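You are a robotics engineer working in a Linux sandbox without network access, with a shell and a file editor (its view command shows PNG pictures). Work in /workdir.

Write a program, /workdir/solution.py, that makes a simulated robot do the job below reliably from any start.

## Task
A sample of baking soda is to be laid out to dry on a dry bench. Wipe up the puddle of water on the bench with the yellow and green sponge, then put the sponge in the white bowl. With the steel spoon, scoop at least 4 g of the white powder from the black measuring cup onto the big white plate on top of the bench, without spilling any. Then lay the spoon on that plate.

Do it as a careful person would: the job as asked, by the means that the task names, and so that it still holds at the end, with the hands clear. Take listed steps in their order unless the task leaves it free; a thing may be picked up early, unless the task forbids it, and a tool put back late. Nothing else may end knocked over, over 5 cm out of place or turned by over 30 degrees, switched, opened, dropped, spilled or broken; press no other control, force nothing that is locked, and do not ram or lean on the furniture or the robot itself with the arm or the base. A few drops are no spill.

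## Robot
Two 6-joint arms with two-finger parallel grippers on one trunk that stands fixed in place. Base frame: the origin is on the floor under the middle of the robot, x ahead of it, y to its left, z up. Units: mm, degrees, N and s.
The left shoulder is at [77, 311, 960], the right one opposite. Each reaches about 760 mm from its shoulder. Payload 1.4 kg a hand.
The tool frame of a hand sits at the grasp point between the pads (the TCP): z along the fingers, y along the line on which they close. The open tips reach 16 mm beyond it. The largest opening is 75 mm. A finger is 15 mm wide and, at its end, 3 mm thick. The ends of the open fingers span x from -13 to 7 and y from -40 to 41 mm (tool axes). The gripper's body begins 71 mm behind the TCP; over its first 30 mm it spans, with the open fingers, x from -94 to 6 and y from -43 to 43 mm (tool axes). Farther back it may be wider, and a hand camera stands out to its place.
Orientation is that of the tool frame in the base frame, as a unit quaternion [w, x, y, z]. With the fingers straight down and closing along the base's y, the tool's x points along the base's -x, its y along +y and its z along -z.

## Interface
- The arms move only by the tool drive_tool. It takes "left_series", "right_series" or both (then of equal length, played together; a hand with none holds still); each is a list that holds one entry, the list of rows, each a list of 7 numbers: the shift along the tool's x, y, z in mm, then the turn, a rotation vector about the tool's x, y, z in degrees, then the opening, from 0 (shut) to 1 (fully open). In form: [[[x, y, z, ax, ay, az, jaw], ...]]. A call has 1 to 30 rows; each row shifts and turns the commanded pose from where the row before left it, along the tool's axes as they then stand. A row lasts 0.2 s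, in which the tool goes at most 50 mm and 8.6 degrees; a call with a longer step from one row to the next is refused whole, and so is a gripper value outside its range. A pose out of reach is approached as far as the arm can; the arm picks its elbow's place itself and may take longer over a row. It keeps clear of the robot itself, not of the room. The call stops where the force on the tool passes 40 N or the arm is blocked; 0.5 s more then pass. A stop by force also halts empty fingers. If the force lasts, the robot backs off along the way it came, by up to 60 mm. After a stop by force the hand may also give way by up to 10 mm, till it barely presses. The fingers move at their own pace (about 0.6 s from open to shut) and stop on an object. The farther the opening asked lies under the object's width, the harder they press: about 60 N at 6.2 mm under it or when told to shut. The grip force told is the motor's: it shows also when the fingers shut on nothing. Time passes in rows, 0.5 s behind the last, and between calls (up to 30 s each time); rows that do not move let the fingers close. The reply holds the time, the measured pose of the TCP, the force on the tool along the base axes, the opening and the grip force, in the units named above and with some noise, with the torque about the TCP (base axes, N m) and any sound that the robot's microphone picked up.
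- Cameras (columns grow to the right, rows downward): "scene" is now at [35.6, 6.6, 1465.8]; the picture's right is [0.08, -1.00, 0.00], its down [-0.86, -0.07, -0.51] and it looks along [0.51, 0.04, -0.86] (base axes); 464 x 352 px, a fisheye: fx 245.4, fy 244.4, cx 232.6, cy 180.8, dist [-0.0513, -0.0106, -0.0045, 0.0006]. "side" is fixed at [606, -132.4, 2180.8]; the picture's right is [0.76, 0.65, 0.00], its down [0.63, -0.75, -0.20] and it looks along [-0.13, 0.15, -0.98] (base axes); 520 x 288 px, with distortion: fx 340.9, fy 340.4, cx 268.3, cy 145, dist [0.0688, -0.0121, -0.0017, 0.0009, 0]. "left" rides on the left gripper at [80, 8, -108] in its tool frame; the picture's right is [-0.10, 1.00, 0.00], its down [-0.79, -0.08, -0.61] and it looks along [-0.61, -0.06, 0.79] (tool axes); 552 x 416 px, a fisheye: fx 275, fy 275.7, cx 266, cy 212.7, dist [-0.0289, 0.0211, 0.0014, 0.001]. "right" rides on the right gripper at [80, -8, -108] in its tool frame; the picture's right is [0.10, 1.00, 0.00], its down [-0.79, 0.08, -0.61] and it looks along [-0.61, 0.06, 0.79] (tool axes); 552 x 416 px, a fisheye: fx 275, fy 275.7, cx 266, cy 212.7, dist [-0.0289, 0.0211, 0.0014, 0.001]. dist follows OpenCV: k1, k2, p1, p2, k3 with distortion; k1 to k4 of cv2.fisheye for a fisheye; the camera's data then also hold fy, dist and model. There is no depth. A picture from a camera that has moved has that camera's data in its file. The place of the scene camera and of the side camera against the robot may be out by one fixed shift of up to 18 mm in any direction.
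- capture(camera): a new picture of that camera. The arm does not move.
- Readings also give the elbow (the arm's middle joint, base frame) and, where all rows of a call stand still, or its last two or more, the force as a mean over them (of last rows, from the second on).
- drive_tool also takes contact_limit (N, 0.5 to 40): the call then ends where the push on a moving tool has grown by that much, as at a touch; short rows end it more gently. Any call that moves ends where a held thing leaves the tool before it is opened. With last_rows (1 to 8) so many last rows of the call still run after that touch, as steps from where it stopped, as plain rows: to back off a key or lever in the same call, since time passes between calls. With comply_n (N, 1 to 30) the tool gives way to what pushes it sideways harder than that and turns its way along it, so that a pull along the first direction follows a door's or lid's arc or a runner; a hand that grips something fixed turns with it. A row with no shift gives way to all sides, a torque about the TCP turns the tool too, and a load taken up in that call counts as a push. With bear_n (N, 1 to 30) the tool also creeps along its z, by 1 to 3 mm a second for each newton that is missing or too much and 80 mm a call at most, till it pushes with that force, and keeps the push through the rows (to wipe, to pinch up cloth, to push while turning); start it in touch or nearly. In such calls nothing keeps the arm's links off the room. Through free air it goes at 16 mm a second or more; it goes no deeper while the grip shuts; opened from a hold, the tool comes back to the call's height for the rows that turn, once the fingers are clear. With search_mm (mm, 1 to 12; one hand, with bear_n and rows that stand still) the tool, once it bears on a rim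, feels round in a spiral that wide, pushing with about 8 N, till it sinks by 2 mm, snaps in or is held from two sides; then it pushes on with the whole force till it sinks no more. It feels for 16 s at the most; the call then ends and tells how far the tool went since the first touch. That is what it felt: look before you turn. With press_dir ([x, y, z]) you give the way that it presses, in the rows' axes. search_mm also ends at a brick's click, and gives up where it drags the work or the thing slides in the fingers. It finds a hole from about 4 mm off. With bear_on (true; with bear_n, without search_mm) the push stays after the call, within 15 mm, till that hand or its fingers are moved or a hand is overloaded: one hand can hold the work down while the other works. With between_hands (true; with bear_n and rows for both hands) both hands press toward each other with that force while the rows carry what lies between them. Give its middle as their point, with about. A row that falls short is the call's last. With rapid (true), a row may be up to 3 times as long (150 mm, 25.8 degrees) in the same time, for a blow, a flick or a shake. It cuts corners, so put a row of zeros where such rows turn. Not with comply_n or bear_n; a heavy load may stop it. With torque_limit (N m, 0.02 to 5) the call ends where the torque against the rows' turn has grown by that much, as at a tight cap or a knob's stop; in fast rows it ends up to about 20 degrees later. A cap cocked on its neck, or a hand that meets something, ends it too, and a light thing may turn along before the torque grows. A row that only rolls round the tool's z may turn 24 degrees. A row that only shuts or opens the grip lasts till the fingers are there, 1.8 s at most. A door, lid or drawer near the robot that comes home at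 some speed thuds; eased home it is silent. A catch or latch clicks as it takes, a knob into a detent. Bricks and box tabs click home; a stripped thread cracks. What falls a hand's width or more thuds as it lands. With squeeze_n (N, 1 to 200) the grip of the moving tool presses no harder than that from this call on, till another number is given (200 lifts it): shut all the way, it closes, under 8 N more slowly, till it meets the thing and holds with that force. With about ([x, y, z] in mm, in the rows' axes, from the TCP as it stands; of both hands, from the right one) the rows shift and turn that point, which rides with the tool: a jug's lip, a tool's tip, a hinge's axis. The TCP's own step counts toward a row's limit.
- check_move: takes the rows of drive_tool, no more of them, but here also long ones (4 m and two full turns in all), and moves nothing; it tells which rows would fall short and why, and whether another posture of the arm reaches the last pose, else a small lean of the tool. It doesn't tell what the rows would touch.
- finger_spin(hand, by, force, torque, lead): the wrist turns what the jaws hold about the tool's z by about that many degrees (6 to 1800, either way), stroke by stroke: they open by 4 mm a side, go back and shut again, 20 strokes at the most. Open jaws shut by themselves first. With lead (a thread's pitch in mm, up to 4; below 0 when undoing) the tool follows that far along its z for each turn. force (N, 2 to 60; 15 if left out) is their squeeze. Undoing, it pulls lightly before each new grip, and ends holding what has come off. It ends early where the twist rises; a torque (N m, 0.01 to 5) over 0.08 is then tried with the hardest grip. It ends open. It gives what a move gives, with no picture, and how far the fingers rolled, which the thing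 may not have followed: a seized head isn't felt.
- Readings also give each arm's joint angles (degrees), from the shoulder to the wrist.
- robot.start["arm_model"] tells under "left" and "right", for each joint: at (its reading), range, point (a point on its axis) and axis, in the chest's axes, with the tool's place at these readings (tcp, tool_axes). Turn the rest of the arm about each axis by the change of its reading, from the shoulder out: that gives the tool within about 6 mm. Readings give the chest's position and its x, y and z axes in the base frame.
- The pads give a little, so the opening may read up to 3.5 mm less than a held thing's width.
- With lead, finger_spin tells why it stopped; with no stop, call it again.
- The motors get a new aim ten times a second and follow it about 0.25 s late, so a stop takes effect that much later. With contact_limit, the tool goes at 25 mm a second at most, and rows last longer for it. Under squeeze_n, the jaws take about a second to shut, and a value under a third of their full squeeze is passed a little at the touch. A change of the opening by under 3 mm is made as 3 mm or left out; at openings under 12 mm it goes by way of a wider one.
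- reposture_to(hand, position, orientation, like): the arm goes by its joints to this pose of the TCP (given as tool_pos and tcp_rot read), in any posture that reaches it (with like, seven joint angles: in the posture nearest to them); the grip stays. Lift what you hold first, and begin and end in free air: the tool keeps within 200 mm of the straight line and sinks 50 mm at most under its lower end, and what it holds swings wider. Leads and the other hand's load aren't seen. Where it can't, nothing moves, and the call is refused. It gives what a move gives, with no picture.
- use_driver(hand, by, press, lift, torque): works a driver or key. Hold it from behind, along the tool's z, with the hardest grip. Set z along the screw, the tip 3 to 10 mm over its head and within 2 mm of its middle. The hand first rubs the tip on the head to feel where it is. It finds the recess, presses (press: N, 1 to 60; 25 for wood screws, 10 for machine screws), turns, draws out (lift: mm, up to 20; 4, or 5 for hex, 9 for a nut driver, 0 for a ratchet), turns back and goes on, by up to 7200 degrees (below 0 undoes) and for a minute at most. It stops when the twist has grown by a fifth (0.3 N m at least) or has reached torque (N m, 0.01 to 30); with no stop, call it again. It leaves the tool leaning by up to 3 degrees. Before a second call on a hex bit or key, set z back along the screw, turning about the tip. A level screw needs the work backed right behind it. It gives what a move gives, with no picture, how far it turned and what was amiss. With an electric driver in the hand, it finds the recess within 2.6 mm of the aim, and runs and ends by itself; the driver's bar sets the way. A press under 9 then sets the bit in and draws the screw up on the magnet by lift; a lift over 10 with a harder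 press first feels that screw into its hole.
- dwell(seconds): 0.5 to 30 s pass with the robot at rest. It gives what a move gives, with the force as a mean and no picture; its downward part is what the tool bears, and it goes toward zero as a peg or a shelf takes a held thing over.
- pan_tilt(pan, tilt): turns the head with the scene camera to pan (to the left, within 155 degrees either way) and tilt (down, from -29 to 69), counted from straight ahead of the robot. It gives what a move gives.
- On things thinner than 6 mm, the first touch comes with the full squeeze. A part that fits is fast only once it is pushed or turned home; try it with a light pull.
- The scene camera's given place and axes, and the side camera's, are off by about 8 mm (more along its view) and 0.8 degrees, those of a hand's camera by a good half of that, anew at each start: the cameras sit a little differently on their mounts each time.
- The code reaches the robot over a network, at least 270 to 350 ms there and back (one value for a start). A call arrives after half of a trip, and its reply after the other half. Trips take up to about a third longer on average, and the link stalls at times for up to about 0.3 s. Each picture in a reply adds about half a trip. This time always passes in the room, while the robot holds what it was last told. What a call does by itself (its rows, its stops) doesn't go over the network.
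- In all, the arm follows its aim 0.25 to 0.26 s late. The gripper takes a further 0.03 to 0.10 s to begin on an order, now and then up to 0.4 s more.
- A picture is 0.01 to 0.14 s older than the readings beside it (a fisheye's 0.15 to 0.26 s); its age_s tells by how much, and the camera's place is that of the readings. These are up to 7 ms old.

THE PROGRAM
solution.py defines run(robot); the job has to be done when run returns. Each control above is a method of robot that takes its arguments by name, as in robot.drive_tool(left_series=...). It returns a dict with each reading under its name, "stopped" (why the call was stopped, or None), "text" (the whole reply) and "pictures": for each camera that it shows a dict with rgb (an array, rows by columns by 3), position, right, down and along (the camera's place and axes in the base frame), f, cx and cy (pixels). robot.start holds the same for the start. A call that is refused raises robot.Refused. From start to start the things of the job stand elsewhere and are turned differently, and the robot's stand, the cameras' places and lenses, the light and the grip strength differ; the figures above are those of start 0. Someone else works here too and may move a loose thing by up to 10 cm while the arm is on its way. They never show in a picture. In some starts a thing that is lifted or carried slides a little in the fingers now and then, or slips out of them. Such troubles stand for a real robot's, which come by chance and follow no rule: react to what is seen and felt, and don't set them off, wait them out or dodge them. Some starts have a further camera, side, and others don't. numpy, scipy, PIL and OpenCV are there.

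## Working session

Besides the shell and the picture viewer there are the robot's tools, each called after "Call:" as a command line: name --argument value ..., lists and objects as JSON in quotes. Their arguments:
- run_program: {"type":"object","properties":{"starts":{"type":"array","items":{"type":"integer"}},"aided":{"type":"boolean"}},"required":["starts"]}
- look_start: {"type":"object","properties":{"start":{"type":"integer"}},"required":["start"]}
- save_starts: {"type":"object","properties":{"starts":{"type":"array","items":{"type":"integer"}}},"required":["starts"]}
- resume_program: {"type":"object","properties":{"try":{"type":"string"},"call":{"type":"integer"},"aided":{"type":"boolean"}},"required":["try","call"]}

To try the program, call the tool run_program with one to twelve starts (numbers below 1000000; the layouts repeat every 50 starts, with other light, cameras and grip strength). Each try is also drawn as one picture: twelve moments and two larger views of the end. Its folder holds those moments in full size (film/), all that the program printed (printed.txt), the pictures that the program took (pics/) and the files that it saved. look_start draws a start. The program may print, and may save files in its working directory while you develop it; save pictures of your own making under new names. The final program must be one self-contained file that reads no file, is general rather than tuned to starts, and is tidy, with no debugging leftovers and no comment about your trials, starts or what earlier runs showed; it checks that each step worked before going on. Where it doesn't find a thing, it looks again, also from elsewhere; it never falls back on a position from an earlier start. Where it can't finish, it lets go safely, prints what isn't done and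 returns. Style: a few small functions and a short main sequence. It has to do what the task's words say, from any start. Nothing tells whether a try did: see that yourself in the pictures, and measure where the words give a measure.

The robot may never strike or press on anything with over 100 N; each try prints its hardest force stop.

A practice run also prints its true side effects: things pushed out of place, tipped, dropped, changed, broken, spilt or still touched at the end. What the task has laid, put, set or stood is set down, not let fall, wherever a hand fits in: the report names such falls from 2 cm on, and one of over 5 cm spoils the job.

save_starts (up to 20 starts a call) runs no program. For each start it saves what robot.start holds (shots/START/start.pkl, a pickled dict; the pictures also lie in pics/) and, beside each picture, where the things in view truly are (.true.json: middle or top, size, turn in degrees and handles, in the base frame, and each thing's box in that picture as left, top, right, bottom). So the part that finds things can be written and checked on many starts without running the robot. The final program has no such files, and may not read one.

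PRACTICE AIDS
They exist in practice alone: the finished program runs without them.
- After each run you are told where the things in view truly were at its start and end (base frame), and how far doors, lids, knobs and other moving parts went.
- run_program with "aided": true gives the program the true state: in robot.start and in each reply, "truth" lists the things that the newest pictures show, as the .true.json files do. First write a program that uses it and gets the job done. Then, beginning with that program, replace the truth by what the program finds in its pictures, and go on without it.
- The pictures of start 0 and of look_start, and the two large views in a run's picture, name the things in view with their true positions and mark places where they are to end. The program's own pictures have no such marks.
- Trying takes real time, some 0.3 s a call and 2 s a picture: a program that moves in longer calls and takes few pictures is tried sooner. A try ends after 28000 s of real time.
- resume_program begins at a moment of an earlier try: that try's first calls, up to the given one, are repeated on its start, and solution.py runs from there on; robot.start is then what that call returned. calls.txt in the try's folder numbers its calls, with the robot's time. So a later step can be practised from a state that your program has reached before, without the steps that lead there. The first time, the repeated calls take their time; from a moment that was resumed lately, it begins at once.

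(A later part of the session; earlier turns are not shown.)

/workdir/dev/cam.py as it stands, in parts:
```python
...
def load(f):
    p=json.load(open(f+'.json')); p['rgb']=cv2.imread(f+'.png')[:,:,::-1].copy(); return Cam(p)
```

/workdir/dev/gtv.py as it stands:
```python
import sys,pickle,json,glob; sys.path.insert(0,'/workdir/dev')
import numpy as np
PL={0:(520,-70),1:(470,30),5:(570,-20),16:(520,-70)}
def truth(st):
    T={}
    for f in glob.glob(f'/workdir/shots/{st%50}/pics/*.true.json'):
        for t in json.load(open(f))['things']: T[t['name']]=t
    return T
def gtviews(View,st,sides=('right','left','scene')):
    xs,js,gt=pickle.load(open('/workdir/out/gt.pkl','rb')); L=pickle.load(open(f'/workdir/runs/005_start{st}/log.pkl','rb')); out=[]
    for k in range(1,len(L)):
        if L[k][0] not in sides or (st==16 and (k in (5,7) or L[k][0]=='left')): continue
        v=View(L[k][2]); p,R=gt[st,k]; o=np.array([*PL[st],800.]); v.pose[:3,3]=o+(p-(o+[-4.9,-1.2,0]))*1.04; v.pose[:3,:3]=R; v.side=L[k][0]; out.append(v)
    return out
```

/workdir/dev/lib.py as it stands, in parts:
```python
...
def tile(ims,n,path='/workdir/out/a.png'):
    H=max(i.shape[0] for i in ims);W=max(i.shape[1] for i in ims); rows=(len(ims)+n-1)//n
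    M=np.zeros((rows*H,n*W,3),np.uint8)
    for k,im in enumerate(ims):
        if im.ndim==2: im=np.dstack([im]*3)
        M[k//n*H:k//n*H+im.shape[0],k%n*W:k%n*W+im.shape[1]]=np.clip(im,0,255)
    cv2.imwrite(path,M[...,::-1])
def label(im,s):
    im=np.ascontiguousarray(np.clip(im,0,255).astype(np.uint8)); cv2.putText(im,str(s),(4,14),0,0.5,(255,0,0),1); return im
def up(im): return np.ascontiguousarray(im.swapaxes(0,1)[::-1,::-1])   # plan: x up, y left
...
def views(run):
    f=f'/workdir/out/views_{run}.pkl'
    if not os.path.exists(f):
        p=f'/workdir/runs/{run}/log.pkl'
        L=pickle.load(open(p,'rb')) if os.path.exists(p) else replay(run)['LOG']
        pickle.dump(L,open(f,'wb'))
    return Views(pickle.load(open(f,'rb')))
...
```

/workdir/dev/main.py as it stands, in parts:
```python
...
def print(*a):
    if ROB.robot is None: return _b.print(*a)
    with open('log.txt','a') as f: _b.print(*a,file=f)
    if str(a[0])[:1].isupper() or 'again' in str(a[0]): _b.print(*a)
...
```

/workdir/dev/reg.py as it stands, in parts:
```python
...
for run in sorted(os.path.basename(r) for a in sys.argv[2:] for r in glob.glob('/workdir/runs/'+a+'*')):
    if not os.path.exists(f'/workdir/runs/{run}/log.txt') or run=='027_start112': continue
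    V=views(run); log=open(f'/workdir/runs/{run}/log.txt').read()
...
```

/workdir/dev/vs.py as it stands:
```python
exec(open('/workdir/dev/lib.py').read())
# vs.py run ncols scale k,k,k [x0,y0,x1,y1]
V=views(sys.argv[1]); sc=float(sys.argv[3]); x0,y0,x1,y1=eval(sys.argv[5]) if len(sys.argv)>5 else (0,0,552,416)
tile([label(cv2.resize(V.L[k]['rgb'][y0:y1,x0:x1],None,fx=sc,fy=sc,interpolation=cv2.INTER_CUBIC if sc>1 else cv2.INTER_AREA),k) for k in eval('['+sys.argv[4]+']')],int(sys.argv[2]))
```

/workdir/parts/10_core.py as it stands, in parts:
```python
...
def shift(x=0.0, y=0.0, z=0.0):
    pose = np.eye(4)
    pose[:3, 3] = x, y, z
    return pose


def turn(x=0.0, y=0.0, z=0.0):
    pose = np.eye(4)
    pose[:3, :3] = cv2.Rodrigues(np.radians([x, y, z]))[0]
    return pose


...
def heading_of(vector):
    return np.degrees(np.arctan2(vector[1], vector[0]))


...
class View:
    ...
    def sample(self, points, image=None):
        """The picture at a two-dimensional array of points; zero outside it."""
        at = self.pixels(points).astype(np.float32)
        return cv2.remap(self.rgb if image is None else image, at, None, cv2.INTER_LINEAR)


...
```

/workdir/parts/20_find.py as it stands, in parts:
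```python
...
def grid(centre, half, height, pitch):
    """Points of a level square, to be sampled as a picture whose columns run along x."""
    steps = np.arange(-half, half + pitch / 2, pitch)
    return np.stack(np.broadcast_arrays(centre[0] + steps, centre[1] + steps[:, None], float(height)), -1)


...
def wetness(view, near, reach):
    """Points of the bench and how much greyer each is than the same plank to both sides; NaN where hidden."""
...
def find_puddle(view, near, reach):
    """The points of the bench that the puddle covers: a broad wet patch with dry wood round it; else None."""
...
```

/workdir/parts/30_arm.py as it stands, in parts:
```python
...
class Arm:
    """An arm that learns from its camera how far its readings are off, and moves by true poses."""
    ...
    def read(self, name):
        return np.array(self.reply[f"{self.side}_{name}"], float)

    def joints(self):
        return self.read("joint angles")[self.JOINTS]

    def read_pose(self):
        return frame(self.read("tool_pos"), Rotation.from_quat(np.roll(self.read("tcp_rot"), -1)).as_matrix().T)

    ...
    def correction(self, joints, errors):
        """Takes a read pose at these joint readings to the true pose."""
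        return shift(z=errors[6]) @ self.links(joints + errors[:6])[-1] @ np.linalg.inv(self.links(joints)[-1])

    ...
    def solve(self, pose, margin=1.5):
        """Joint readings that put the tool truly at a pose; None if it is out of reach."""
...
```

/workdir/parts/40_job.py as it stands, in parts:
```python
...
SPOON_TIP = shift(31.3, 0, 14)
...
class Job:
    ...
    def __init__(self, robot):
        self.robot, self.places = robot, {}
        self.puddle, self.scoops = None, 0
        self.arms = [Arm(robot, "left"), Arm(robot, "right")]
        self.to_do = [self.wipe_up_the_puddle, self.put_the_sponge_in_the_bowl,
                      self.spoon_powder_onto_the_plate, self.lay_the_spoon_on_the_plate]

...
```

View /workdir/runs/032_start131/film.png

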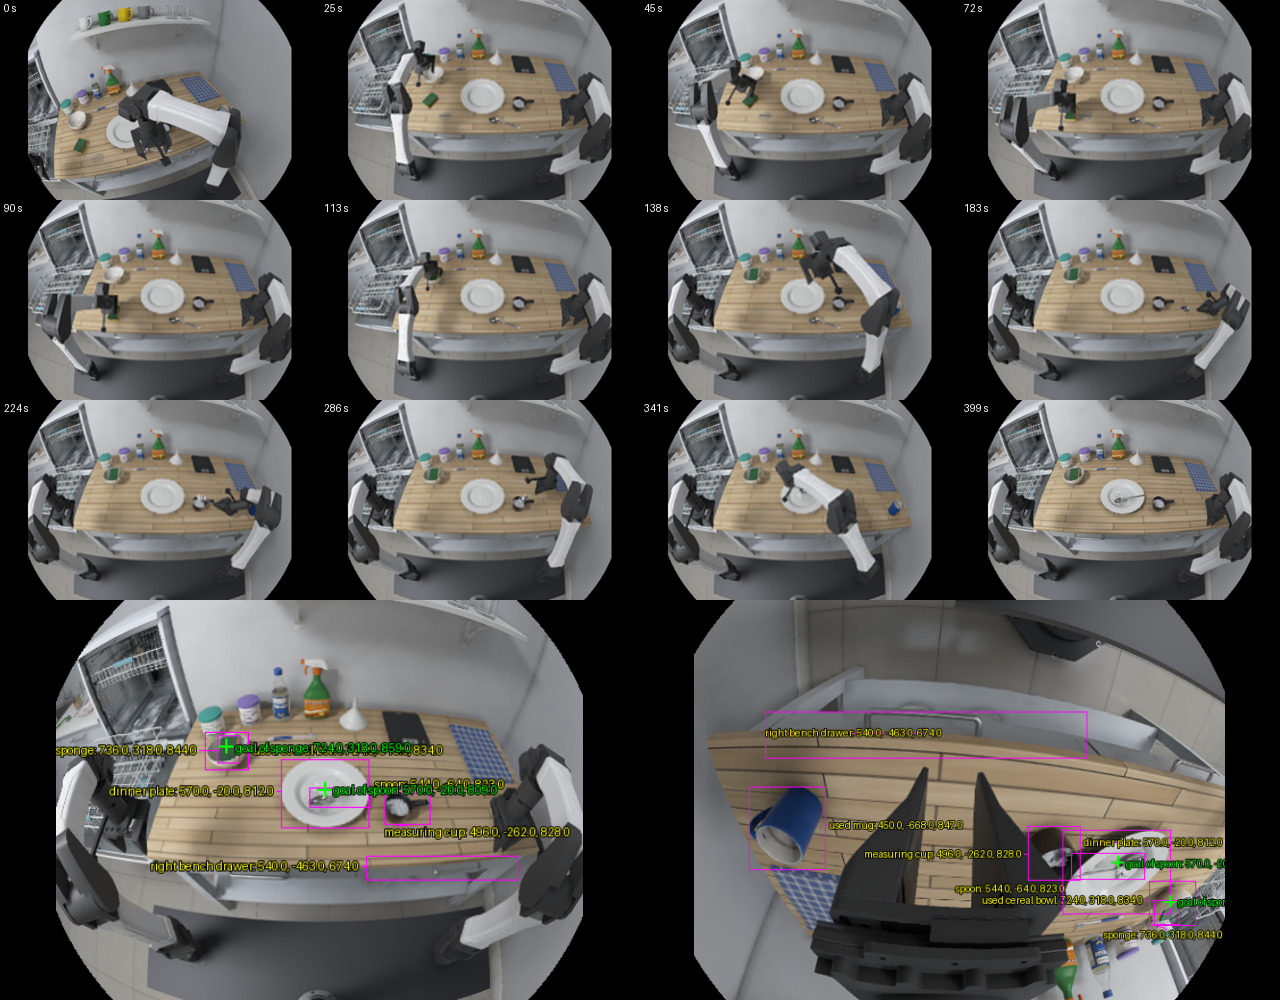

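```bash
cd /workdir && cat > dev/path.py <<'EOF'
exec(open('/workdir/dev/lib.py').read())
def trace(run,side):
    """per call: commanded aims (read frame)"""
    C=pickle.load(open(f'/workdir/runs/{run}/calls.pkl','rb'))
    class F: start=C[0][2]
    a=Arm(F,side); aim=a.read_pose(); out={}; L=iter(views(run).L); cur=None
    for n,(name,k,r) in enumerate(C):
        if name=='capture' and k['camera']!='scene':
            d=next(L)
            if d['side']==side: cur=d
        if name=='drive_tool' and side+'_series' in k:
            aims=[]
            for row in k[side+'_series'][0]: aim=aim@shift(*row[:3])@turn(*row[3:6]); aims.append(aim)
            a.reply=r; out[n]=dict(aims=aims,view=cur,joints=a.joints(),read=a.read_pose(),F=a.read('force'),stopped=r['stopped'],t=r['time_s'])
            if r['stopped']: aim=a.read_pose()
    return a,out
if __name__=='__main__':
    a,T=trace(sys.argv[1],sys.argv[2])
    for n in range(int(sys.argv[3]),int(sys.argv[4])):
        if n not in T: continue
        t=T[n]; v=t['view']
        for k,p in enumerate(t['aims']):
            if k%3==2 or k==len(t['aims'])-1:
                j=a.solve(p,-1); tip=a.correction(j,v['errors'])@p@v['held']@SPOON_TIP
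                print(n,k+1,j,'tip',tip[:3,3],'pitch',round(-np.degrees(np.arcsin(tip[2,0]))),'head',round(heading_of(tip[:3,1])-90),'roll',round(np.degrees(np.arcsin(tip[2,1]))))
        tip=a.correction(t['joints'],v['errors'])@t['read']@v['held']@SPOON_TIP
        print('   got',t['joints'],'tip',tip[:3,3],'F',t['F'])
EOF
python dev/path.py 032_start131 right 97 100; python dev/path.py 032_start124 right 89 95
```

```text
97 3 [ 2.8 61.  50.  62.7 46.7 88. ] tip [547.1  -9.8 895.1] pitch -7 head -264 roll 0
97 6 [ 3.5 61.4 47.6 64.3 50.  88.6] tip [549.   -9.3 887.9] pitch -3 head -264 roll 0
97 9 [ 4.1 61.8 45.1 66.1 53.5 89.2] tip [551.1  -9.6 880.6] pitch 0 head -264 roll 0
97 12 [ 4.8 62.2 42.5 67.8 57.1 89.8] tip [553.1 -10.7 873.7] pitch 4 head -264 roll 0
97 15 [ 5.5 62.5 40.1 69.5 60.6 90.4] tip [555.1 -12.7 867.4] pitch 7 head -264 roll 0
97 18 [ 6.3 62.8 37.8 70.8 64.1 90.6] tip [556.9 -14.4 861.1] pitch 11 head -264 roll -1
97 21 [ 7.7 61.5 37.3 68.8 67.8 89.4] tip [561.9 -11.3 862.4] pitch 14 head -262 roll -5
97 24 [ 8.5 61.1 37.  67.9 70.1 89. ] tip [564.7  -9.8 860. ] pitch 17 head -261 roll -7
97 25 [ 8.6 61.1 37.  67.8 70.3 89. ] tip [565.   -9.6 859.6] pitch 17 head -260 roll -7
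   got [ 8.5 61.7 36.7 68.5 70.5 89.2] tip [563.6 -12.  854.2] F [-4.1 -0.8 -2.6]
98 3 [ 9.2 60.9 36.8 67.2 71.9 88.7] tip [566.9  -8.6 857.2] pitch 18 head -260 roll -8
98 6 [10.5 60.6 36.3 65.8 75.4 88.1] tip [572.1  -6.6 852.3] pitch 22 head -258 roll -10
98 9 [12.2 60.1 35.9 64.8 79.7 87.6] tip [576.2  -4.3 847.4] pitch 26 head -256 roll -12
98 12 [14.1 59.5 35.5 64.3 84.3 87.4] tip [578.6  -2.3 843. ] pitch 30 head -254 roll -14
98 15 [16.  58.9 35.2 63.8 89.1 87.2] tip [581.7  -0.6 840.2] pitch 35 head -252 roll -15
98 18 [18.  58.3 34.8 63.3 93.8 87. ] tip [585.5   0.6 839.3] pitch 39 head -250 roll -16
98 21 [19.3 60.1 32.7 64.9 96.9 86.7] tip [582.   -0.3 825.7] pitch 42 head -249 roll -15
98 24 [20.  60.6 31.3 65.7 98.5 86.6] tip [582.2  -0.1 824.9] pitch 43 head -248 roll -15
98 25 [20.1 60.7 31.1 65.8 98.7 86.6] tip [582.2  -0.1 824.8] pitch 44 head -248 roll -15
   got [19.8 60.2 32.  65.6 98.2 86.3] tip [580.3  -2.3 824.6] F [-6.8 -4.  -2.4]
99 3 [20.5 61.  30.2 66.3 99.7 86.5] tip [582.2  -0.  824.4] pitch 45 head -248 roll -15
99 6 [ 21.6  61.9  27.9  67.7 102.2  86.3] tip [582.3  -0.  823.7] pitch 47 head -247 roll -15
99 9 [ 22.8  62.7  25.7  68.9 104.9  86. ] tip [582.2  -0.1 823.4] pitch 49 head -245 roll -15
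99 12 [ 23.9  63.3  23.7  70.1 107.5  85.8] tip [582.1  -0.5 823.6] pitch 52 head -244 roll -15
99 15 [ 25.1  64.   21.8  71.2 110.2  85.6] tip [581.8  -1.  824.2] pitch 54 head -243 roll -15
99 18 [ 27.2  62.2  23.8  69.9 114.8  85. ] tip [583.1  -0.3 829.9] pitch 58 head -241 roll -16
99 21 [ 29.4  61.4  25.5  68.6 119.7  84.3] tip [583.1  -0.4 829.5] pitch 62 head -238 roll -16
99 24 [ 30.7  60.8  26.7  67.8 122.7  83.9] tip [583.1  -0.4 830.1] pitch 65 head -237 roll -16
99 25 [ 30.8  60.7  26.8  67.7 123.   83.8] tip [583.1  -0.4 830.2] pitch 65 head -237 roll -16
   got [ 25.8  64.7  25.   71.  112.5  85.6] tip [570.1 -10.7 797.3] F [6.7 3.6 1.8]
89 3 [-19.8  42.5  74.3  72.7  58.5  73. ] tip [ 488.8 -211.   903.9] pitch 2 head 85 roll -1
89 6 [-19.   41.6  73.7  73.2  61.9  74. ] tip [ 487.5 -213.2  899. ] pitch 5 head 85 roll 0
89 9 [-18.2  40.6  73.1  73.7  65.5  75.2] tip [ 486.3 -216.6  894.2] pitch 9 head 85 roll 0
89 12 [-17.4  39.6  72.4  74.2  69.2  76.3] tip [ 485.4 -220.9  890.1] pitch 13 head 86 roll 0
89 15 [-16.6  38.6  71.7  74.7  72.8  77.4] tip [ 484.7 -226.1  886.7] pitch 17 head 86 roll 0
89 18 [-15.9  37.6  71.1  75.2  76.4  78.5] tip [ 484.4 -232.1  884. ] pitch 21 head 85 roll 0
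89 21 [-15.1  36.6  70.4  75.7  80.1  79.6] tip [ 484.3 -239.   882.2] pitch 24 head 85 roll 0
89 24 [-14.6  36.1  70.   76.   82.3  80.3] tip [ 484.5 -243.5  881.5] pitch 27 head 85 roll 0
89 25 [-14.5  36.   69.9  76.1  82.5  80.3] tip [ 484.5 -244.   881.4] pitch 27 head 85 roll 0
   got [-14.8  36.7  70.8  75.7  82.3  80. ] tip [ 481.  -244.3  874.3] F [ 1.6 -1.8 -1.4]
90 3 [-14.2  35.6  69.7  76.3  84.   80.8] tip [ 484.6 -247.1  881.2] pitch 28 head 85 roll -1
90 6 [-12.9  35.   69.3  76.7  87.4  82.2] tip [ 484.5 -250.8  878.2] pitch 32 head 85 roll -1
90 9 [-10.9  34.7  69.   77.1  91.2  84.3] tip [ 483.8 -250.7  872.3] pitch 36 head 85 roll 0
90 12 [-8.9 34.4 68.8 77.5 95.  86.3] tip [ 483.6 -251.4  867.3] pitch 39 head 85 roll 0
90 15 [-6.9 34.1 68.7 78.  98.7 88.3] tip [ 483.9 -252.6  863.4] pitch 43 head 85 roll 0
90 18 [ -4.9  33.8  68.5  78.4 102.5  90.3] tip [ 484.7 -254.3  860.5] pitch 47 head 85 roll -1
90 21 [ -2.8  35.3  68.4  78.8 106.2  92.6] tip [ 482.7 -255.6  845.9] pitch 51 head 85 roll 0
90 24 [ -1.5  35.7  68.4  79.1 108.4  94. ] tip [ 482.5 -256.5  841.1] pitch 53 head 85 roll 0
90 25 [ -1.4  35.7  68.4  79.1 108.7  94.2] tip [ 482.5 -256.7  840.5] pitch 53 head 85 roll 0
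   got [ -1.8  34.7  69.1  78.8 108.   93.7] tip [ 481.1 -256.1  844.8] F [-2.  -0.5 -0.4]
91 3 [ -0.5  35.9  68.4  79.3 110.2  95.1] tip [ 482.4 -257.4  837.6] pitch 55 head 85 roll 0
91 6 [  1.4  36.5  68.4  79.7 113.6  97.3] tip [ 482.7 -259.2  831.4] pitch 58 head 85 roll 0
91 9 [  1.1  36.3  70.8  77.6 113.2  96.8] tip [ 479.9 -259.4  822.4] pitch 58 head 85 roll 1
91 12 [  0.7  35.8  72.9  75.4 112.3  96.3] tip [ 480.7 -258.5  817.3] pitch 57 head 85 roll 0
91 15 [ -0.3  35.   74.9  73.1 110.2  95.2] tip [ 481.9 -255.7  815.5] pitch 55 head 85 roll 0
91 18 [ -2.   34.6  76.7  70.7 106.4  93.3] tip [ 482.4 -251.   813.7] pitch 51 head 85 roll 0
91 21 [ -3.6  34.4  78.3  68.6 102.7  91.5] tip [ 483.  -245.6  812.7] pitch 47 head 85 roll 0
91 24 [ -4.4  34.5  79.1  67.6 100.4  90.7] tip [ 483.3 -241.4  812.4] pitch 45 head 85 roll 0
91 25 [ -4.4  34.5  79.2  67.5 100.2  90.6] tip [ 483.3 -240.9  812.4] pitch 45 head 85 roll 0
   got [ -4.2  34.6  78.8  67.8 100.5  90.9] tip [ 484.4 -241.   812.8] F [ 8.4 -0.3  1. ]
92 3 [-5.  34.5 79.7 66.8 98.6 90.1] tip [ 483.6 -238.2  812.5] pitch 43 head 85 roll 0
92 6 [-6.7 35.2 80.2 66.  95.1 88.3] tip [ 482.4 -235.6  812. ] pitch 39 head 85 roll 0
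92 9 [-8.6 36.  80.6 65.3 91.3 86.4] tip [ 481.3 -234.1  812.7] pitch 36 head 85 roll 1
92 12 [-10.6  36.5  80.3  65.1  87.6  84.4] tip [ 483.3 -233.5  819.1] pitch 32 head 85 roll 0
92 15 [-12.5  37.3  79.6  65.1  83.8  82.5] tip [ 486.2 -233.7  826.8] pitch 28 head 85 roll 0
92 18 [-14.4  38.   79.4  65.2  80.1  80.5] tip [ 486.5 -234.1  833.2] pitch 24 head 85 roll 0
92 21 [-16.1  39.2  78.7  66.2  76.4  78.6] tip [ 484.3 -233.7  839.7] pitch 20 head 85 roll 0
92 24 [-17.1  39.9  78.3  66.6  74.2  77.4] tip [ 484.3 -234.2  843.9] pitch 18 head 85 roll 0
92 25 [-17.3  40.   78.2  66.6  74.   77.3] tip [ 484.4 -234.3  844.4] pitch 18 head 85 roll 0
   got [-17.   39.2  78.9  66.5  75.   77.8] tip [ 482.8 -235.   844.2] F [-4.6  2.4 -0.7]
93 3 [-17.9  40.5  78.   66.9  72.5  76.5] tip [ 484.5 -234.8  847.3] pitch 16 head 85 roll 0
93 6 [-19.3  41.9  77.   67.9  69.2  74.7] tip [ 484.3 -235.1  854.2] pitch 13 head 85 roll 0
93 9 [-20.8  43.4  75.9  69.1  65.7  72.7] tip [ 484.6 -236.1  862.1] pitch 9 head 85 roll 0
93 12 [-22.1  45.2  74.6  70.6  62.3  70.7] tip [ 484.2 -236.7  869.5] pitch 5 head 85 roll 0
93 15 [-23.4  46.9  73.3  72.1  58.9  68.7] tip [ 484.5 -238.3  877.4] pitch 1 head 85 roll 0
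93 18 [-24.3  48.9  71.8  74.1  55.6  66.6] tip [ 483.9 -238.4  885.5] pitch -2 head 85 roll 0
93 21 [-25.2  50.8  70.3  76.1  52.3  64.4] tip [ 484.  -239.5  894. ] pitch -6 head 85 roll 0
93 24 [-25.8  52.   69.4  77.3  50.4  63.2] tip [ 484.4 -240.7  899.2] pitch -8 head 85 roll 0
93 25 [-25.8  52.1  69.3  77.4  50.1  63. ] tip [ 484.4 -240.9  899.8] pitch -9 head 85 roll 0
   got [-25.7  51.3  70.   77.1  51.2  63.1] tip [ 481.6 -240.7  898.6] F [ 3.5 -0.9  0.3]
94 3 [-25.8  52.1  69.3  77.4  50.1  63. ] tip [ 484.4 -240.9  899.8] pitch -9 head 85 roll 0
   got [-25.7  51.3  70.   77.1  51.1  63.1] tip [ 482.  -240.9  898.5] F [-2.2  2.2  0.3]
```

```bash
cd /workdir && cat > dev/t16.py <<'EOF'
exec(open('/workdir/dev/path.py').read().split("if __name__")[0])
import re
rows=[]
for run in sorted(os.listdir('/workdir/runs')):
    if run[:3] not in('031','032'): continue
    log=open(f'/workdir/runs/{run}/log.txt').read(); ph=[(int(n),p) for n,p in re.findall(r'^\[(\d+)\] \S+ (\S+)',log,re.M)]
    res={}
    for side in('left','right'):
        a,T=trace(run,side)
        for n,t in T.items():
            p=next(p for m,p in ph if m>=n).replace('spoon_powder_onto_the_plate','scoop').replace('put_the_sponge_in_the_bowl','bowl').replace('lay_the_spoon_on_the_plate','lay')
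            rows.append((t['joints'][2],np.linalg.norm(t['F']),np.linalg.norm(t['read'][:3,3]-t['aims'][-1][:3,3])))
            if t['joints'][2]<40: res[side[0]+':'+p]=min(res.get(side[0]+':'+p,99),round(t['joints'][2]))
    print(run,res)
R=np.array(rows)
for lo,hi in((0,15),(15,25),(25,35),(35,45),(45,60),(60,180)):
    r=R[(R[:,0]>=lo)&(R[:,0]<hi)]
    if len(r): print(lo,hi,len(r),'F',np.percentile(r[:,1],[50,90,100]),'lag',np.percentile(r[:,2],[50,90,100]))
EOF
python dev/t16.py; python dev/vs.py 032_start124 3 1 16,17,18
```

```text
031_start104 {'l:locate/look_at': 21, 'l:bowl/approach': 22, 'l:bowl/let_go': 39}
031_start112 {'l:locate/look_at': 31, 'l:bowl/approach': 37, 'l:bowl': 36, 'l:bowl/let_go': 36, 'r:locate/look_at': 35}
031_start113 {'l:locate/look_at': 36, 'l:bowl/approach': 27, 'l:bowl': 26, 'l:bowl/let_go': 23, 'r:locate/look_at': 34, 'r:scoop/approach': 27, 'r:scoop': 23, 'r:lay/approach': 24}
032_start121 {'l:locate/look_at': 40, 'r:scoop': 38, 'r:is_put_away/look_at': 37}
032_start122 {'l:bowl/approach': 32, 'l:bowl': 32, 'l:bowl/let_go': 29, 'r:scoop': 38}
032_start124 {'l:locate/look_at': 35, 'l:pick_up/locate/look_at': 29, 'l:pick_up/approach': 29, 'l:bowl/approach': 36, 'l:bowl': 32, 'l:bowl/let_go': 32, 'r:scoop': 22, 'r:lay/let_go': 35}
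032_start125 {'l:locate/look_at': 37, 'l:bowl/approach': 20, 'l:bowl': 35, 'l:is_put_away/look_at': 23, 'r:locate/look_at': 33, 'r:scoop': 21, 'r:lay/approach': 38, 'r:lay/let_go': 36}
032_start126 {'l:bowl/approach': 25, 'l:bowl/let_go': 27, 'r:scoop': 29, 'r:is_put_away/look_at': 32}
032_start127 {'l:locate/look_at': 32, 'l:is_put_away/look_at': 34}
032_start128 {'l:locate/look_at': 36, 'l:bowl/approach': 31, 'l:bowl/let_go': 18}
032_start129 {'l:bowl': 39, 'l:bowl/let_go': 38, 'r:scoop': 19, 'r:lay/approach': 38, 'r:lay/let_go': 36}
032_start130 {'l:locate/look_at': 22, 'l:bowl/let_go': 25, 'l:is_put_away/look_at': 36, 'r:scoop': 32, 'r:lay/approach': 34, 'r:lay/let_go': 34, 'r:is_put_away/look_at': 29}
032_start131 {'l:locate/look_at': 38, 'l:bowl/approach': 38, 'l:bowl': 36, 'l:bowl/let_go': 37, 'r:scoop': 24, 'r:lay/let_go': 38, 'r:is_put_away/look_at': 33}
032_start132 {'l:bowl/approach': 39, 'l:bowl': 38, 'l:bowl/let_go': 37, 'l:is_put_away/look_at': 38, 'r:scoop': 36, 'r:is_put_away/look_at': 31}
032_start133 {'l:locate/look_at': 27, 'l:bowl/approach': 31, 'l:bowl': 19, 'l:bowl/let_go': 15, 'l:is_put_away/look_at': 31, 'r:locate/look_at': 34, 'r:scoop/approach': 33, 'r:scoop': 28, 'r:lay/approach': 36, 'r:is_put_away/look_at': 29}
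0 15 2 F [1.4 1.8 1.9] lag [3.1 3.4 3.4]
15 25 32 F [ 4.4  8.4 10.2] lag [ 5.2 11.  14.3]
25 35 84 F [ 5.7 10.8 14.8] lag [ 4.9 11.8 46.2]
35 45 192 F [ 6.3 11.3 16.8] lag [ 4.7 10.7 19.4]
45 60 326 F [ 5.8  9.3 15.3] lag [ 4.8 10.  15.9]
60 180 850 F [ 3.4  6.  13.6] lag [ 4.   8.3 14.7]
```

View /workdir/out/a.png

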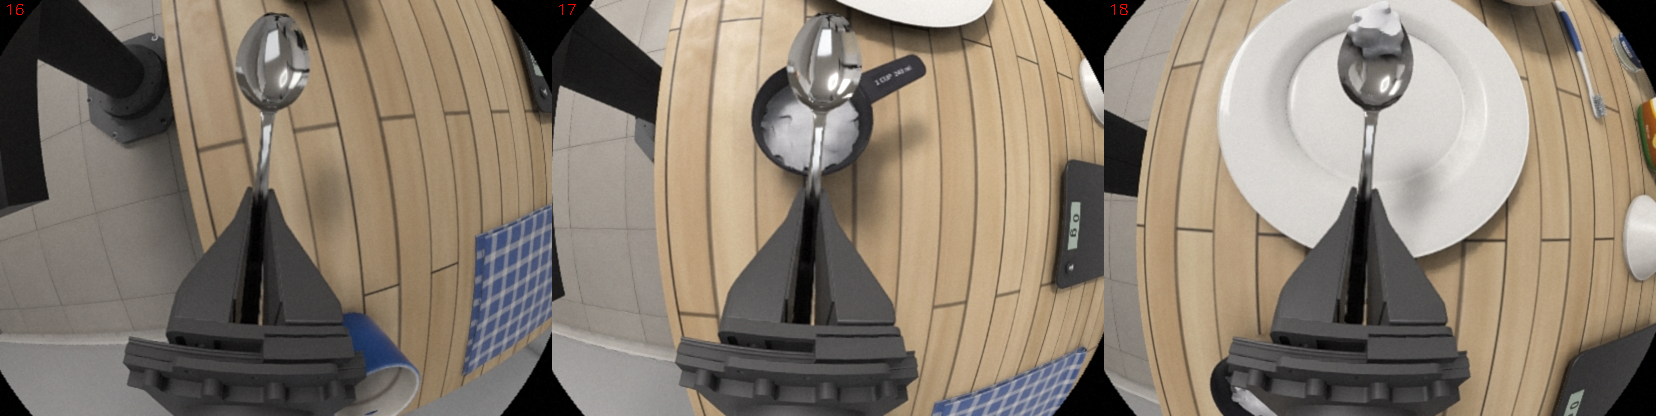

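```bash
cd /workdir && cat > dev/t17.py <<'EOF'
exec(open('/workdir/dev/path.py').read().split("if __name__")[0])
rows=[]
for run in sorted(os.listdir('/workdir/runs')):
    if run[:3] not in('031','032'): continue
    for side in('left','right'):
        a,T=trace(run,side)
        for n,t in T.items():
            if len(t['aims'])<4: continue
            j=a.solve(t['aims'][-1],-1)
            if j is None: print(run,side,n,'unsolved',t['joints']); continue
            rows.append((j[2],*(t['joints']-j),*(t['read'][:3,3]-t['aims'][-1][:3,3]),t['t']-T.get(n-1,{'t':np.nan})['t']-.2*len(t['aims'])))
            if j[2]<25: print(run,side,n,len(t['aims']),j,t['joints']-j,t['read'][:3,3]-t['aims'][-1][:3,3],round(rows[-1][-1],1))
R=np.array(rows)
for lo,hi in((0,20),(20,25),(25,30),(30,35),(35,45),(45,60),(60,180)):
    r=R[(R[:,0]>=lo)&(R[:,0]<hi)]
    if len(r): print(lo,hi,len(r),'mean',np.nanmean(r[:,1:],0),'sd',np.nanstd(r[:,1:],0))
EOF
python dev/t17.py; python - <<'EOF'
import pickle,re
C=pickle.load(open('/workdir/runs/032_start131/calls.pkl','rb'))
for n in range(88,120):
    m=re.findall(r'right joints allow.*',C[n][2].get('text',''))
    print(n,C[n][2].get('right_joint angles'),m[0][-14:] if m else '',[l for l in C[n][2]['text'].splitlines() if not re.match(r'(left|right|time|chest|head|stops so)',l)])
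EOF
```

```text
031_start104 left 12 unsolved [-2.8 59.4 21.5 78.3 91.  -2.7]
031_start104 left 46 27 [-3.4 64.2 22.4 63.7 91.2 -2.5] [-0.2 -1.  -0.1 -0.5  0.  -0.2] [ 2.7  2.9 10.8] nan
031_start113 left 49 27 [ 2.5 74.7 23.5 41.2 90.2 -1.5] [ 0.1 -1.3  2.5 -1.6  0.   0. ] [ 0.4 -0.9  1.5] 0.9
031_start113 right 115 11 [ 23.   67.4  23.7  83.4  85.5 110.7] [-0.1  0.   0.2  0.5 -0.2 -0. ] [-1.8 -2.1 -1.2] nan
032_start124 right 101 26 [ 26.   66.6  20.3  76.8 114.   96. ] [-0.3 -0.5  1.7 -0.2 -0.5  0.6] [-2.1 -2.7 -4. ] 0.8
032_start125 left 45 24 [ 7.4 66.9 20.  53.8 92.3  0.4] [-0.1  0.3 -0.5  0.4  0.3 -0.1] [-0.1  2.4 -1. ] nan
032_start125 left 55 13 [ 7.4 64.8 15.9 67.6 92.1  0. ] [ 0.1 -3.5  7.1 -3.8  0.4  0.1] [-0.6 -0.4 -0.3] 0.9
032_start125 right 99 25 [ 35.8  64.   21.8  69.1 118.7  75.9] [-0.3 -1.1  2.7 -1.4 -0.7 -0.1] [-0.1 -1.  -3.1] 1.1
032_start125 right 100 unsolved [ 45.   67.5  21.4  66.4 138.7  69.3]
032_start126 left 45 23 [ 0.9 66.  22.9 45.8 90.7  0.3] [-0.1 -0.3  2.5 -0.7  0.  -0.3] [ -3.5   1.4 -11.5] nan
032_start126 left 57 21 [ 1.1 67.6 22.  45.2 91.3  0.6] [-0.1 -2.8  4.8 -2.7 -0.2 -0.3] [-0.8  0.9  5.7] 0.8
032_start128 left 52 24 [17.  64.9 23.  60.5 89.8  1.2] [-0.1  2.  -5.3  2.5 -0.3 -0.2] [2.8 0.1 7.7] 0.8
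032_start129 right 96 29 [ 39.1  68.8  15.6  65.7 132.4  75. ] [-0.1 -1.2  3.2 -1.5 -0.6  0.1] [-0.6 -0.6 -5.2] 0.8
032_start130 left 12 14 [ 8.3 64.2 18.8 62.5 87.8  0.3] [ 0.  -1.5  2.7 -1.3 -0.2 -0. ] [-0.6 -0.4  1.9] nan
032_start133 left 52 9 [ 1.  64.1 24.  52.5 91.9  1.2] [-0.1  4.2 -9.2  5.2  0.1 -0.2] [-0.1  0.9  3.3] 1.0
0 20 4 mean [-0.  -1.5  3.1 -1.5 -0.  -0.  -0.5  0.2 -1.1  0.8] sd [0.1 1.4 2.7 1.5 0.4 0.1 0.2 1.2 2.6 0. ]
20 25 9 mean [-0.1 -0.1 -0.   0.1 -0.2 -0.1 -0.3 -0.   1.   0.9] sd [0.1 1.9 4.2 2.3 0.2 0.3 2.  1.7 6.4 0.1]
25 30 19 mean [-0.4  0.3 -0.1  0.4 -0.6  0.1 -0.5 -1.8 -3.1  0.8] sd [ 1.1  1.3  2.2  1.3  2.4  0.5  1.7  5.2 11.2  0.5]
30 35 29 mean [-0.1 -0.1 -0.2  0.3 -0.1 -0.  -0.2 -0.5  1.6  0.9] sd [0.2 0.9 1.3 0.7 0.4 0.3 1.1 2.1 6.2 0.1]
35 45 108 mean [-0.1 -0.1  0.2  0.   0.  -0.  -0.6 -0.3 -0.7  0.9] sd [0.2 0.8 0.8 0.5 0.5 0.3 1.6 1.8 6.5 0.2]
45 60 144 mean [-0.  -0.1  0.2  0.   0.1 -0.  -0.5 -0.5 -1.   1. ] sd [0.2 0.8 0.6 0.5 0.4 0.3 1.5 1.9 6.  0.4]
60 180 422 mean [ 0.1  0.  -0.  -0.1  0.2  0.   0.6 -0.3 -0.1  0.9] sd [0.3 0.7 0.5 0.4 0.5 0.4 2.3 2.3 4.4 0.2]
88 [0.1, 26.1, 0.0, 89.0, 61.7, 99.7, 110.4]  [0.0, -240.0] []
89 [-13.5, 21.7, 0.0, 104.5, 44.8, 75.2, 98.1] [10.0, -220.0] []
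90 [-25.8, 27.8, 0.0, 110.3, 37.2, 45.4, 86.4] [30.0, -210.0] []
91 [-25.8, 27.8, 0.0, 110.3, 37.2, 45.4, 86.4] [30.0, -210.0] []
92 [-16.4, 38.2, 0.0, 90.7, 45.4, 45.4, 87.2] [30.0, -210.0] []
93 [-7.0, 49.5, 0.0, 70.2, 54.5, 45.3, 87.1] [30.0, -210.0] []
94 [2.4, 60.1, 0.0, 51.2, 62.2, 45.2, 87.6]  [30.0, -40.0] []
95 [2.4, 60.1, 0.0, 51.2, 62.2, 45.2, 87.6]  [30.0, -40.0] []
96 None  ['taken']
97 [8.5, 61.7, 0.0, 36.7, 68.5, 70.5, 89.2]  [20.0, -10.0] []
98 [19.8, 60.2, 0.0, 32.0, 65.6, 98.2, 86.3] f: [30.0, 0.0] []
99 [25.8, 64.7, 0.0, 25.0, 71.0, 112.5, 85.6] f: [30.0, 0.0] ['stopped in row 18 (right hand): the force on the tool passed its limit at 40 N (the readings are from after the stop); the commanded pose is now the measured one']
100 [-44.7, 40.2, 0.0, 81.3, 72.5, 56.2, 51.3] [60.0, -180.0] []
101 [-44.7, 40.2, 0.0, 81.3, 72.5, 56.2, 51.3] [60.0, -180.0] []
102 None  ['taken']
103 [-15.8, 41.9, 0.0, 71.0, 69.4, 60.0, 66.1] [50.0, -190.0] []
104 [-15.8, 42.0, 0.0, 70.9, 69.4, 60.0, 66.1] [50.0, -190.0] []
105 None  ['taken']
106 [-7.0, 33.1, 0.0, 69.5, 69.5, 91.6, 75.5] [40.0, -200.0] []
107 [6.9, 30.9, 0.0, 78.6, 63.2, 116.4, 88.0] [30.0, -210.0] []
108 [-9.5, 35.2, 0.0, 78.7, 59.6, 82.7, 73.2] [40.0, -200.0] []
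109 [-21.2, 52.1, 0.0, 62.1, 75.9, 54.2, 57.9] [60.0, -180.0] []
110 [-21.3, 52.1, 0.0, 62.1, 75.9, 54.2, 57.9] [60.0, -180.0] []
111 [3.4, 56.4, 0.0, 53.3, 62.3, 51.7, 89.1]  [20.0, -40.0] []
112 [3.4, 56.4, 0.0, 53.4, 62.3, 51.7, 89.1]  [20.0, -40.0] []
113 None  ['taken']
114 [8.0, 63.5, 0.0, 32.2, 75.2, 70.4, 92.2]  [20.0, -10.0] []
115 [21.0, 59.0, 0.0, 33.3, 65.9, 101.8, 89.2]  [20.0, -10.0] []
116 [32.4, 62.6, 0.0, 24.3, 70.5, 127.4, 86.8] f: [30.0, 0.0] []
117 [40.0, 55.6, 0.0, 44.6, 55.1, 144.7, 82.0]  [30.0, -20.0] []
118 [40.0, 55.5, 0.0, 44.6, 55.1, 144.6, 82.0]  [30.0, -20.0] []
119 [20.9, 58.8, 0.0, 35.2, 64.9, 101.9, 89.2]  [20.0, -10.0] []
```

```bash
cd /workdir && ls runs/032_start124/film && python - <<'EOF'
exec(open('/workdir/dev/lib.py').read())
fs=sorted(glob.glob('/workdir/runs/032_start124/film/*.png'))[6:]
ims=[]
for f in fs:
    im=cv2.imread(f)[...,::-1]; print(im.shape)
    ims.append(label(cv2.resize(im[130:230,250:390],None,fx=3.5,fy=3.5,interpolation=cv2.INTER_CUBIC),os.path.basename(f)))
tile(ims,3)
EOF
grep -n "also cup" runs/032_start124/log.txt
```

```text
00_0s.png
01_19s.png
02_42s.png
03_60s.png
04_78s.png
05_101s.png
06_120s.png
07_155s.png
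08_188s.png
09_228s.png
10_291s.png
11_334s.png
(400, 640, 3)
(400, 640, 3)
(400, 640, 3)
(400, 640, 3)
(400, 640, 3)
(400, 640, 3)
38:      also cup view 12 [ 484.1 -259.1  800.    28.9] 0.56 0.85 OK
45:      also cup view 14 [ 482.1 -261.9  800.    30.3] 0.75 1.0 OK
49:      also cup view 15 [ 480.3 -244.2  800.    20. ] 0.19 0.0 NONE
57:      also cup view 17 [ 481.3 -263.9  800.    30.7] 0.7 0.97 OK
62:      also cup view 18 [349.5 -97.7 800.   42.6] 0.29 0.19 NONE
68:      also cup view 19 [ 577.  -155.1  800.    38.1] 0.14 0.31 NONE
74:      also cup view 20 [ 605.6 -140.7  800.    48.5] 0.16 0.34 NONE
80:      also cup view 21 [ 503.3 -259.9  800.    70. ] 0.18 0.0 NONE
```

View /workdir/out/a.png

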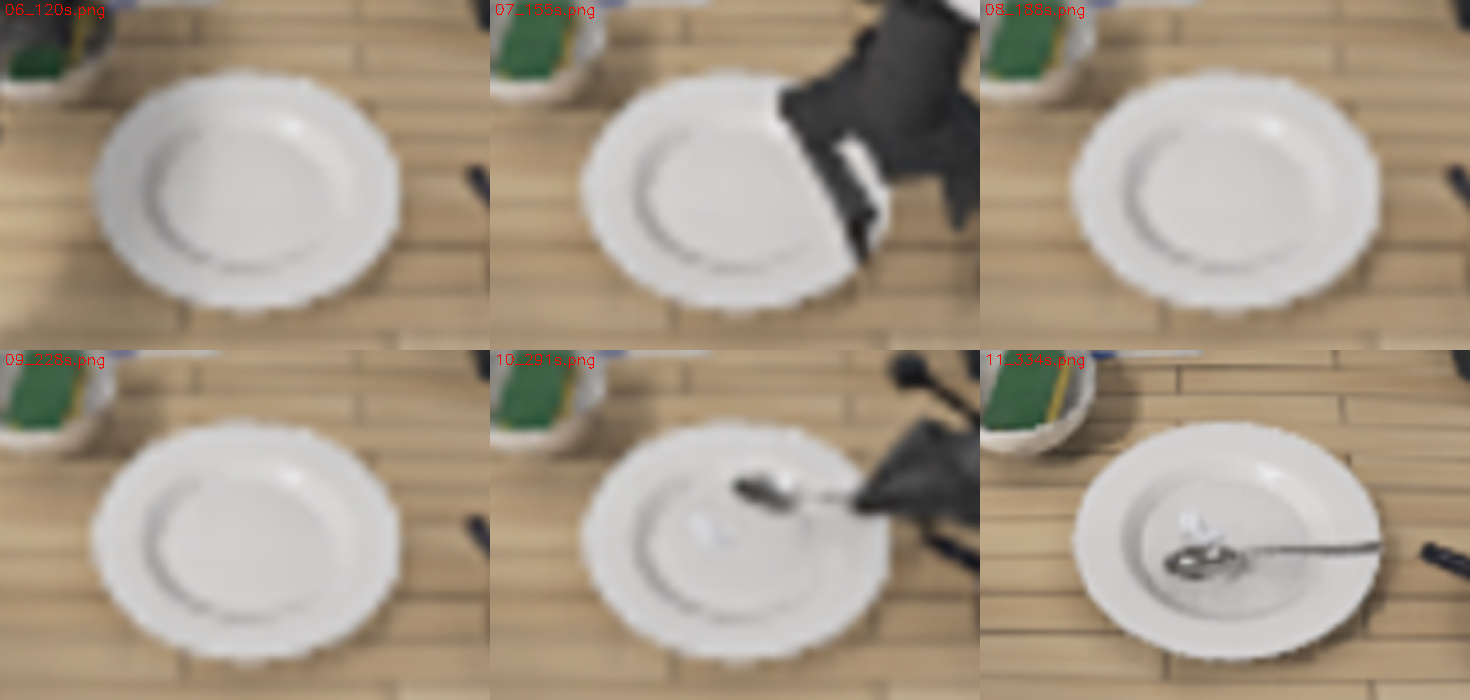

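```bash
cd /workdir && cat > dev/t18.py <<'EOF'
exec(open('/workdir/dev/lib.py').read())
V=views(sys.argv[1]); near=shift(*eval(sys.argv[3]),800); ims=[]
for k in eval(sys.argv[2]):
    v=V[k]; points,wet=wetness(v,near,200)
    radii = np.linalg.norm(grid((0, 0), 70, 0, 2.0), axis=-1)
    core, around = (cv2.filter2D(np.nan_to_num(wet, nan=hidden).clip(0, 0.12), -1, band / band.sum()) for band, hidden in ((radii < 24, 0.0), (abs(radii - 60) < 10, 0.1)))
    m=np.unravel_index((core - around).argmax(), core.shape); print(k,points[m],round(float(core[m]),3),round(float(around[m]),3))
    im=np.dstack([np.nan_to_num(wet,nan=0)*2000]*3); im[np.isnan(wet)]=(0,0,120)
    p=find_puddle(v,near,200)
    if p is not None:
        print('  ',len(p),p.min(0),p.max(0)); ij=((p[:,:2]-points[0,0,:2])/2).round().astype(int); im[ij[:,1],ij[:,0],0]=255
    ims+=[label(cv2.resize(up(v.sample(points)),None,fx=2,fy=2),k),cv2.resize(up(im),None,fx=2,fy=2)]
tile(ims,4)
EOF
python dev/t18.py 032_start122 "[4,6,7,8,11,12]" "(370,200)"
```

```text
4 [368. 182. 800.] 0.022 0.008
6 [468. 164. 800.] 0.041 0.03
7 [352. 206. 800.] 0.071 0.003
   730 [334. 158. 800.] [378. 238. 800.]
8 [354. 206. 800.] 0.047 0.004
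   843 [334. 152. 800.] [382. 236. 800.]
11 [358. 188. 800.] 0.044 0.005
   879 [338. 160. 800.] [394. 240. 800.]
12 [280. 168. 800.] 0.003 0.002
```

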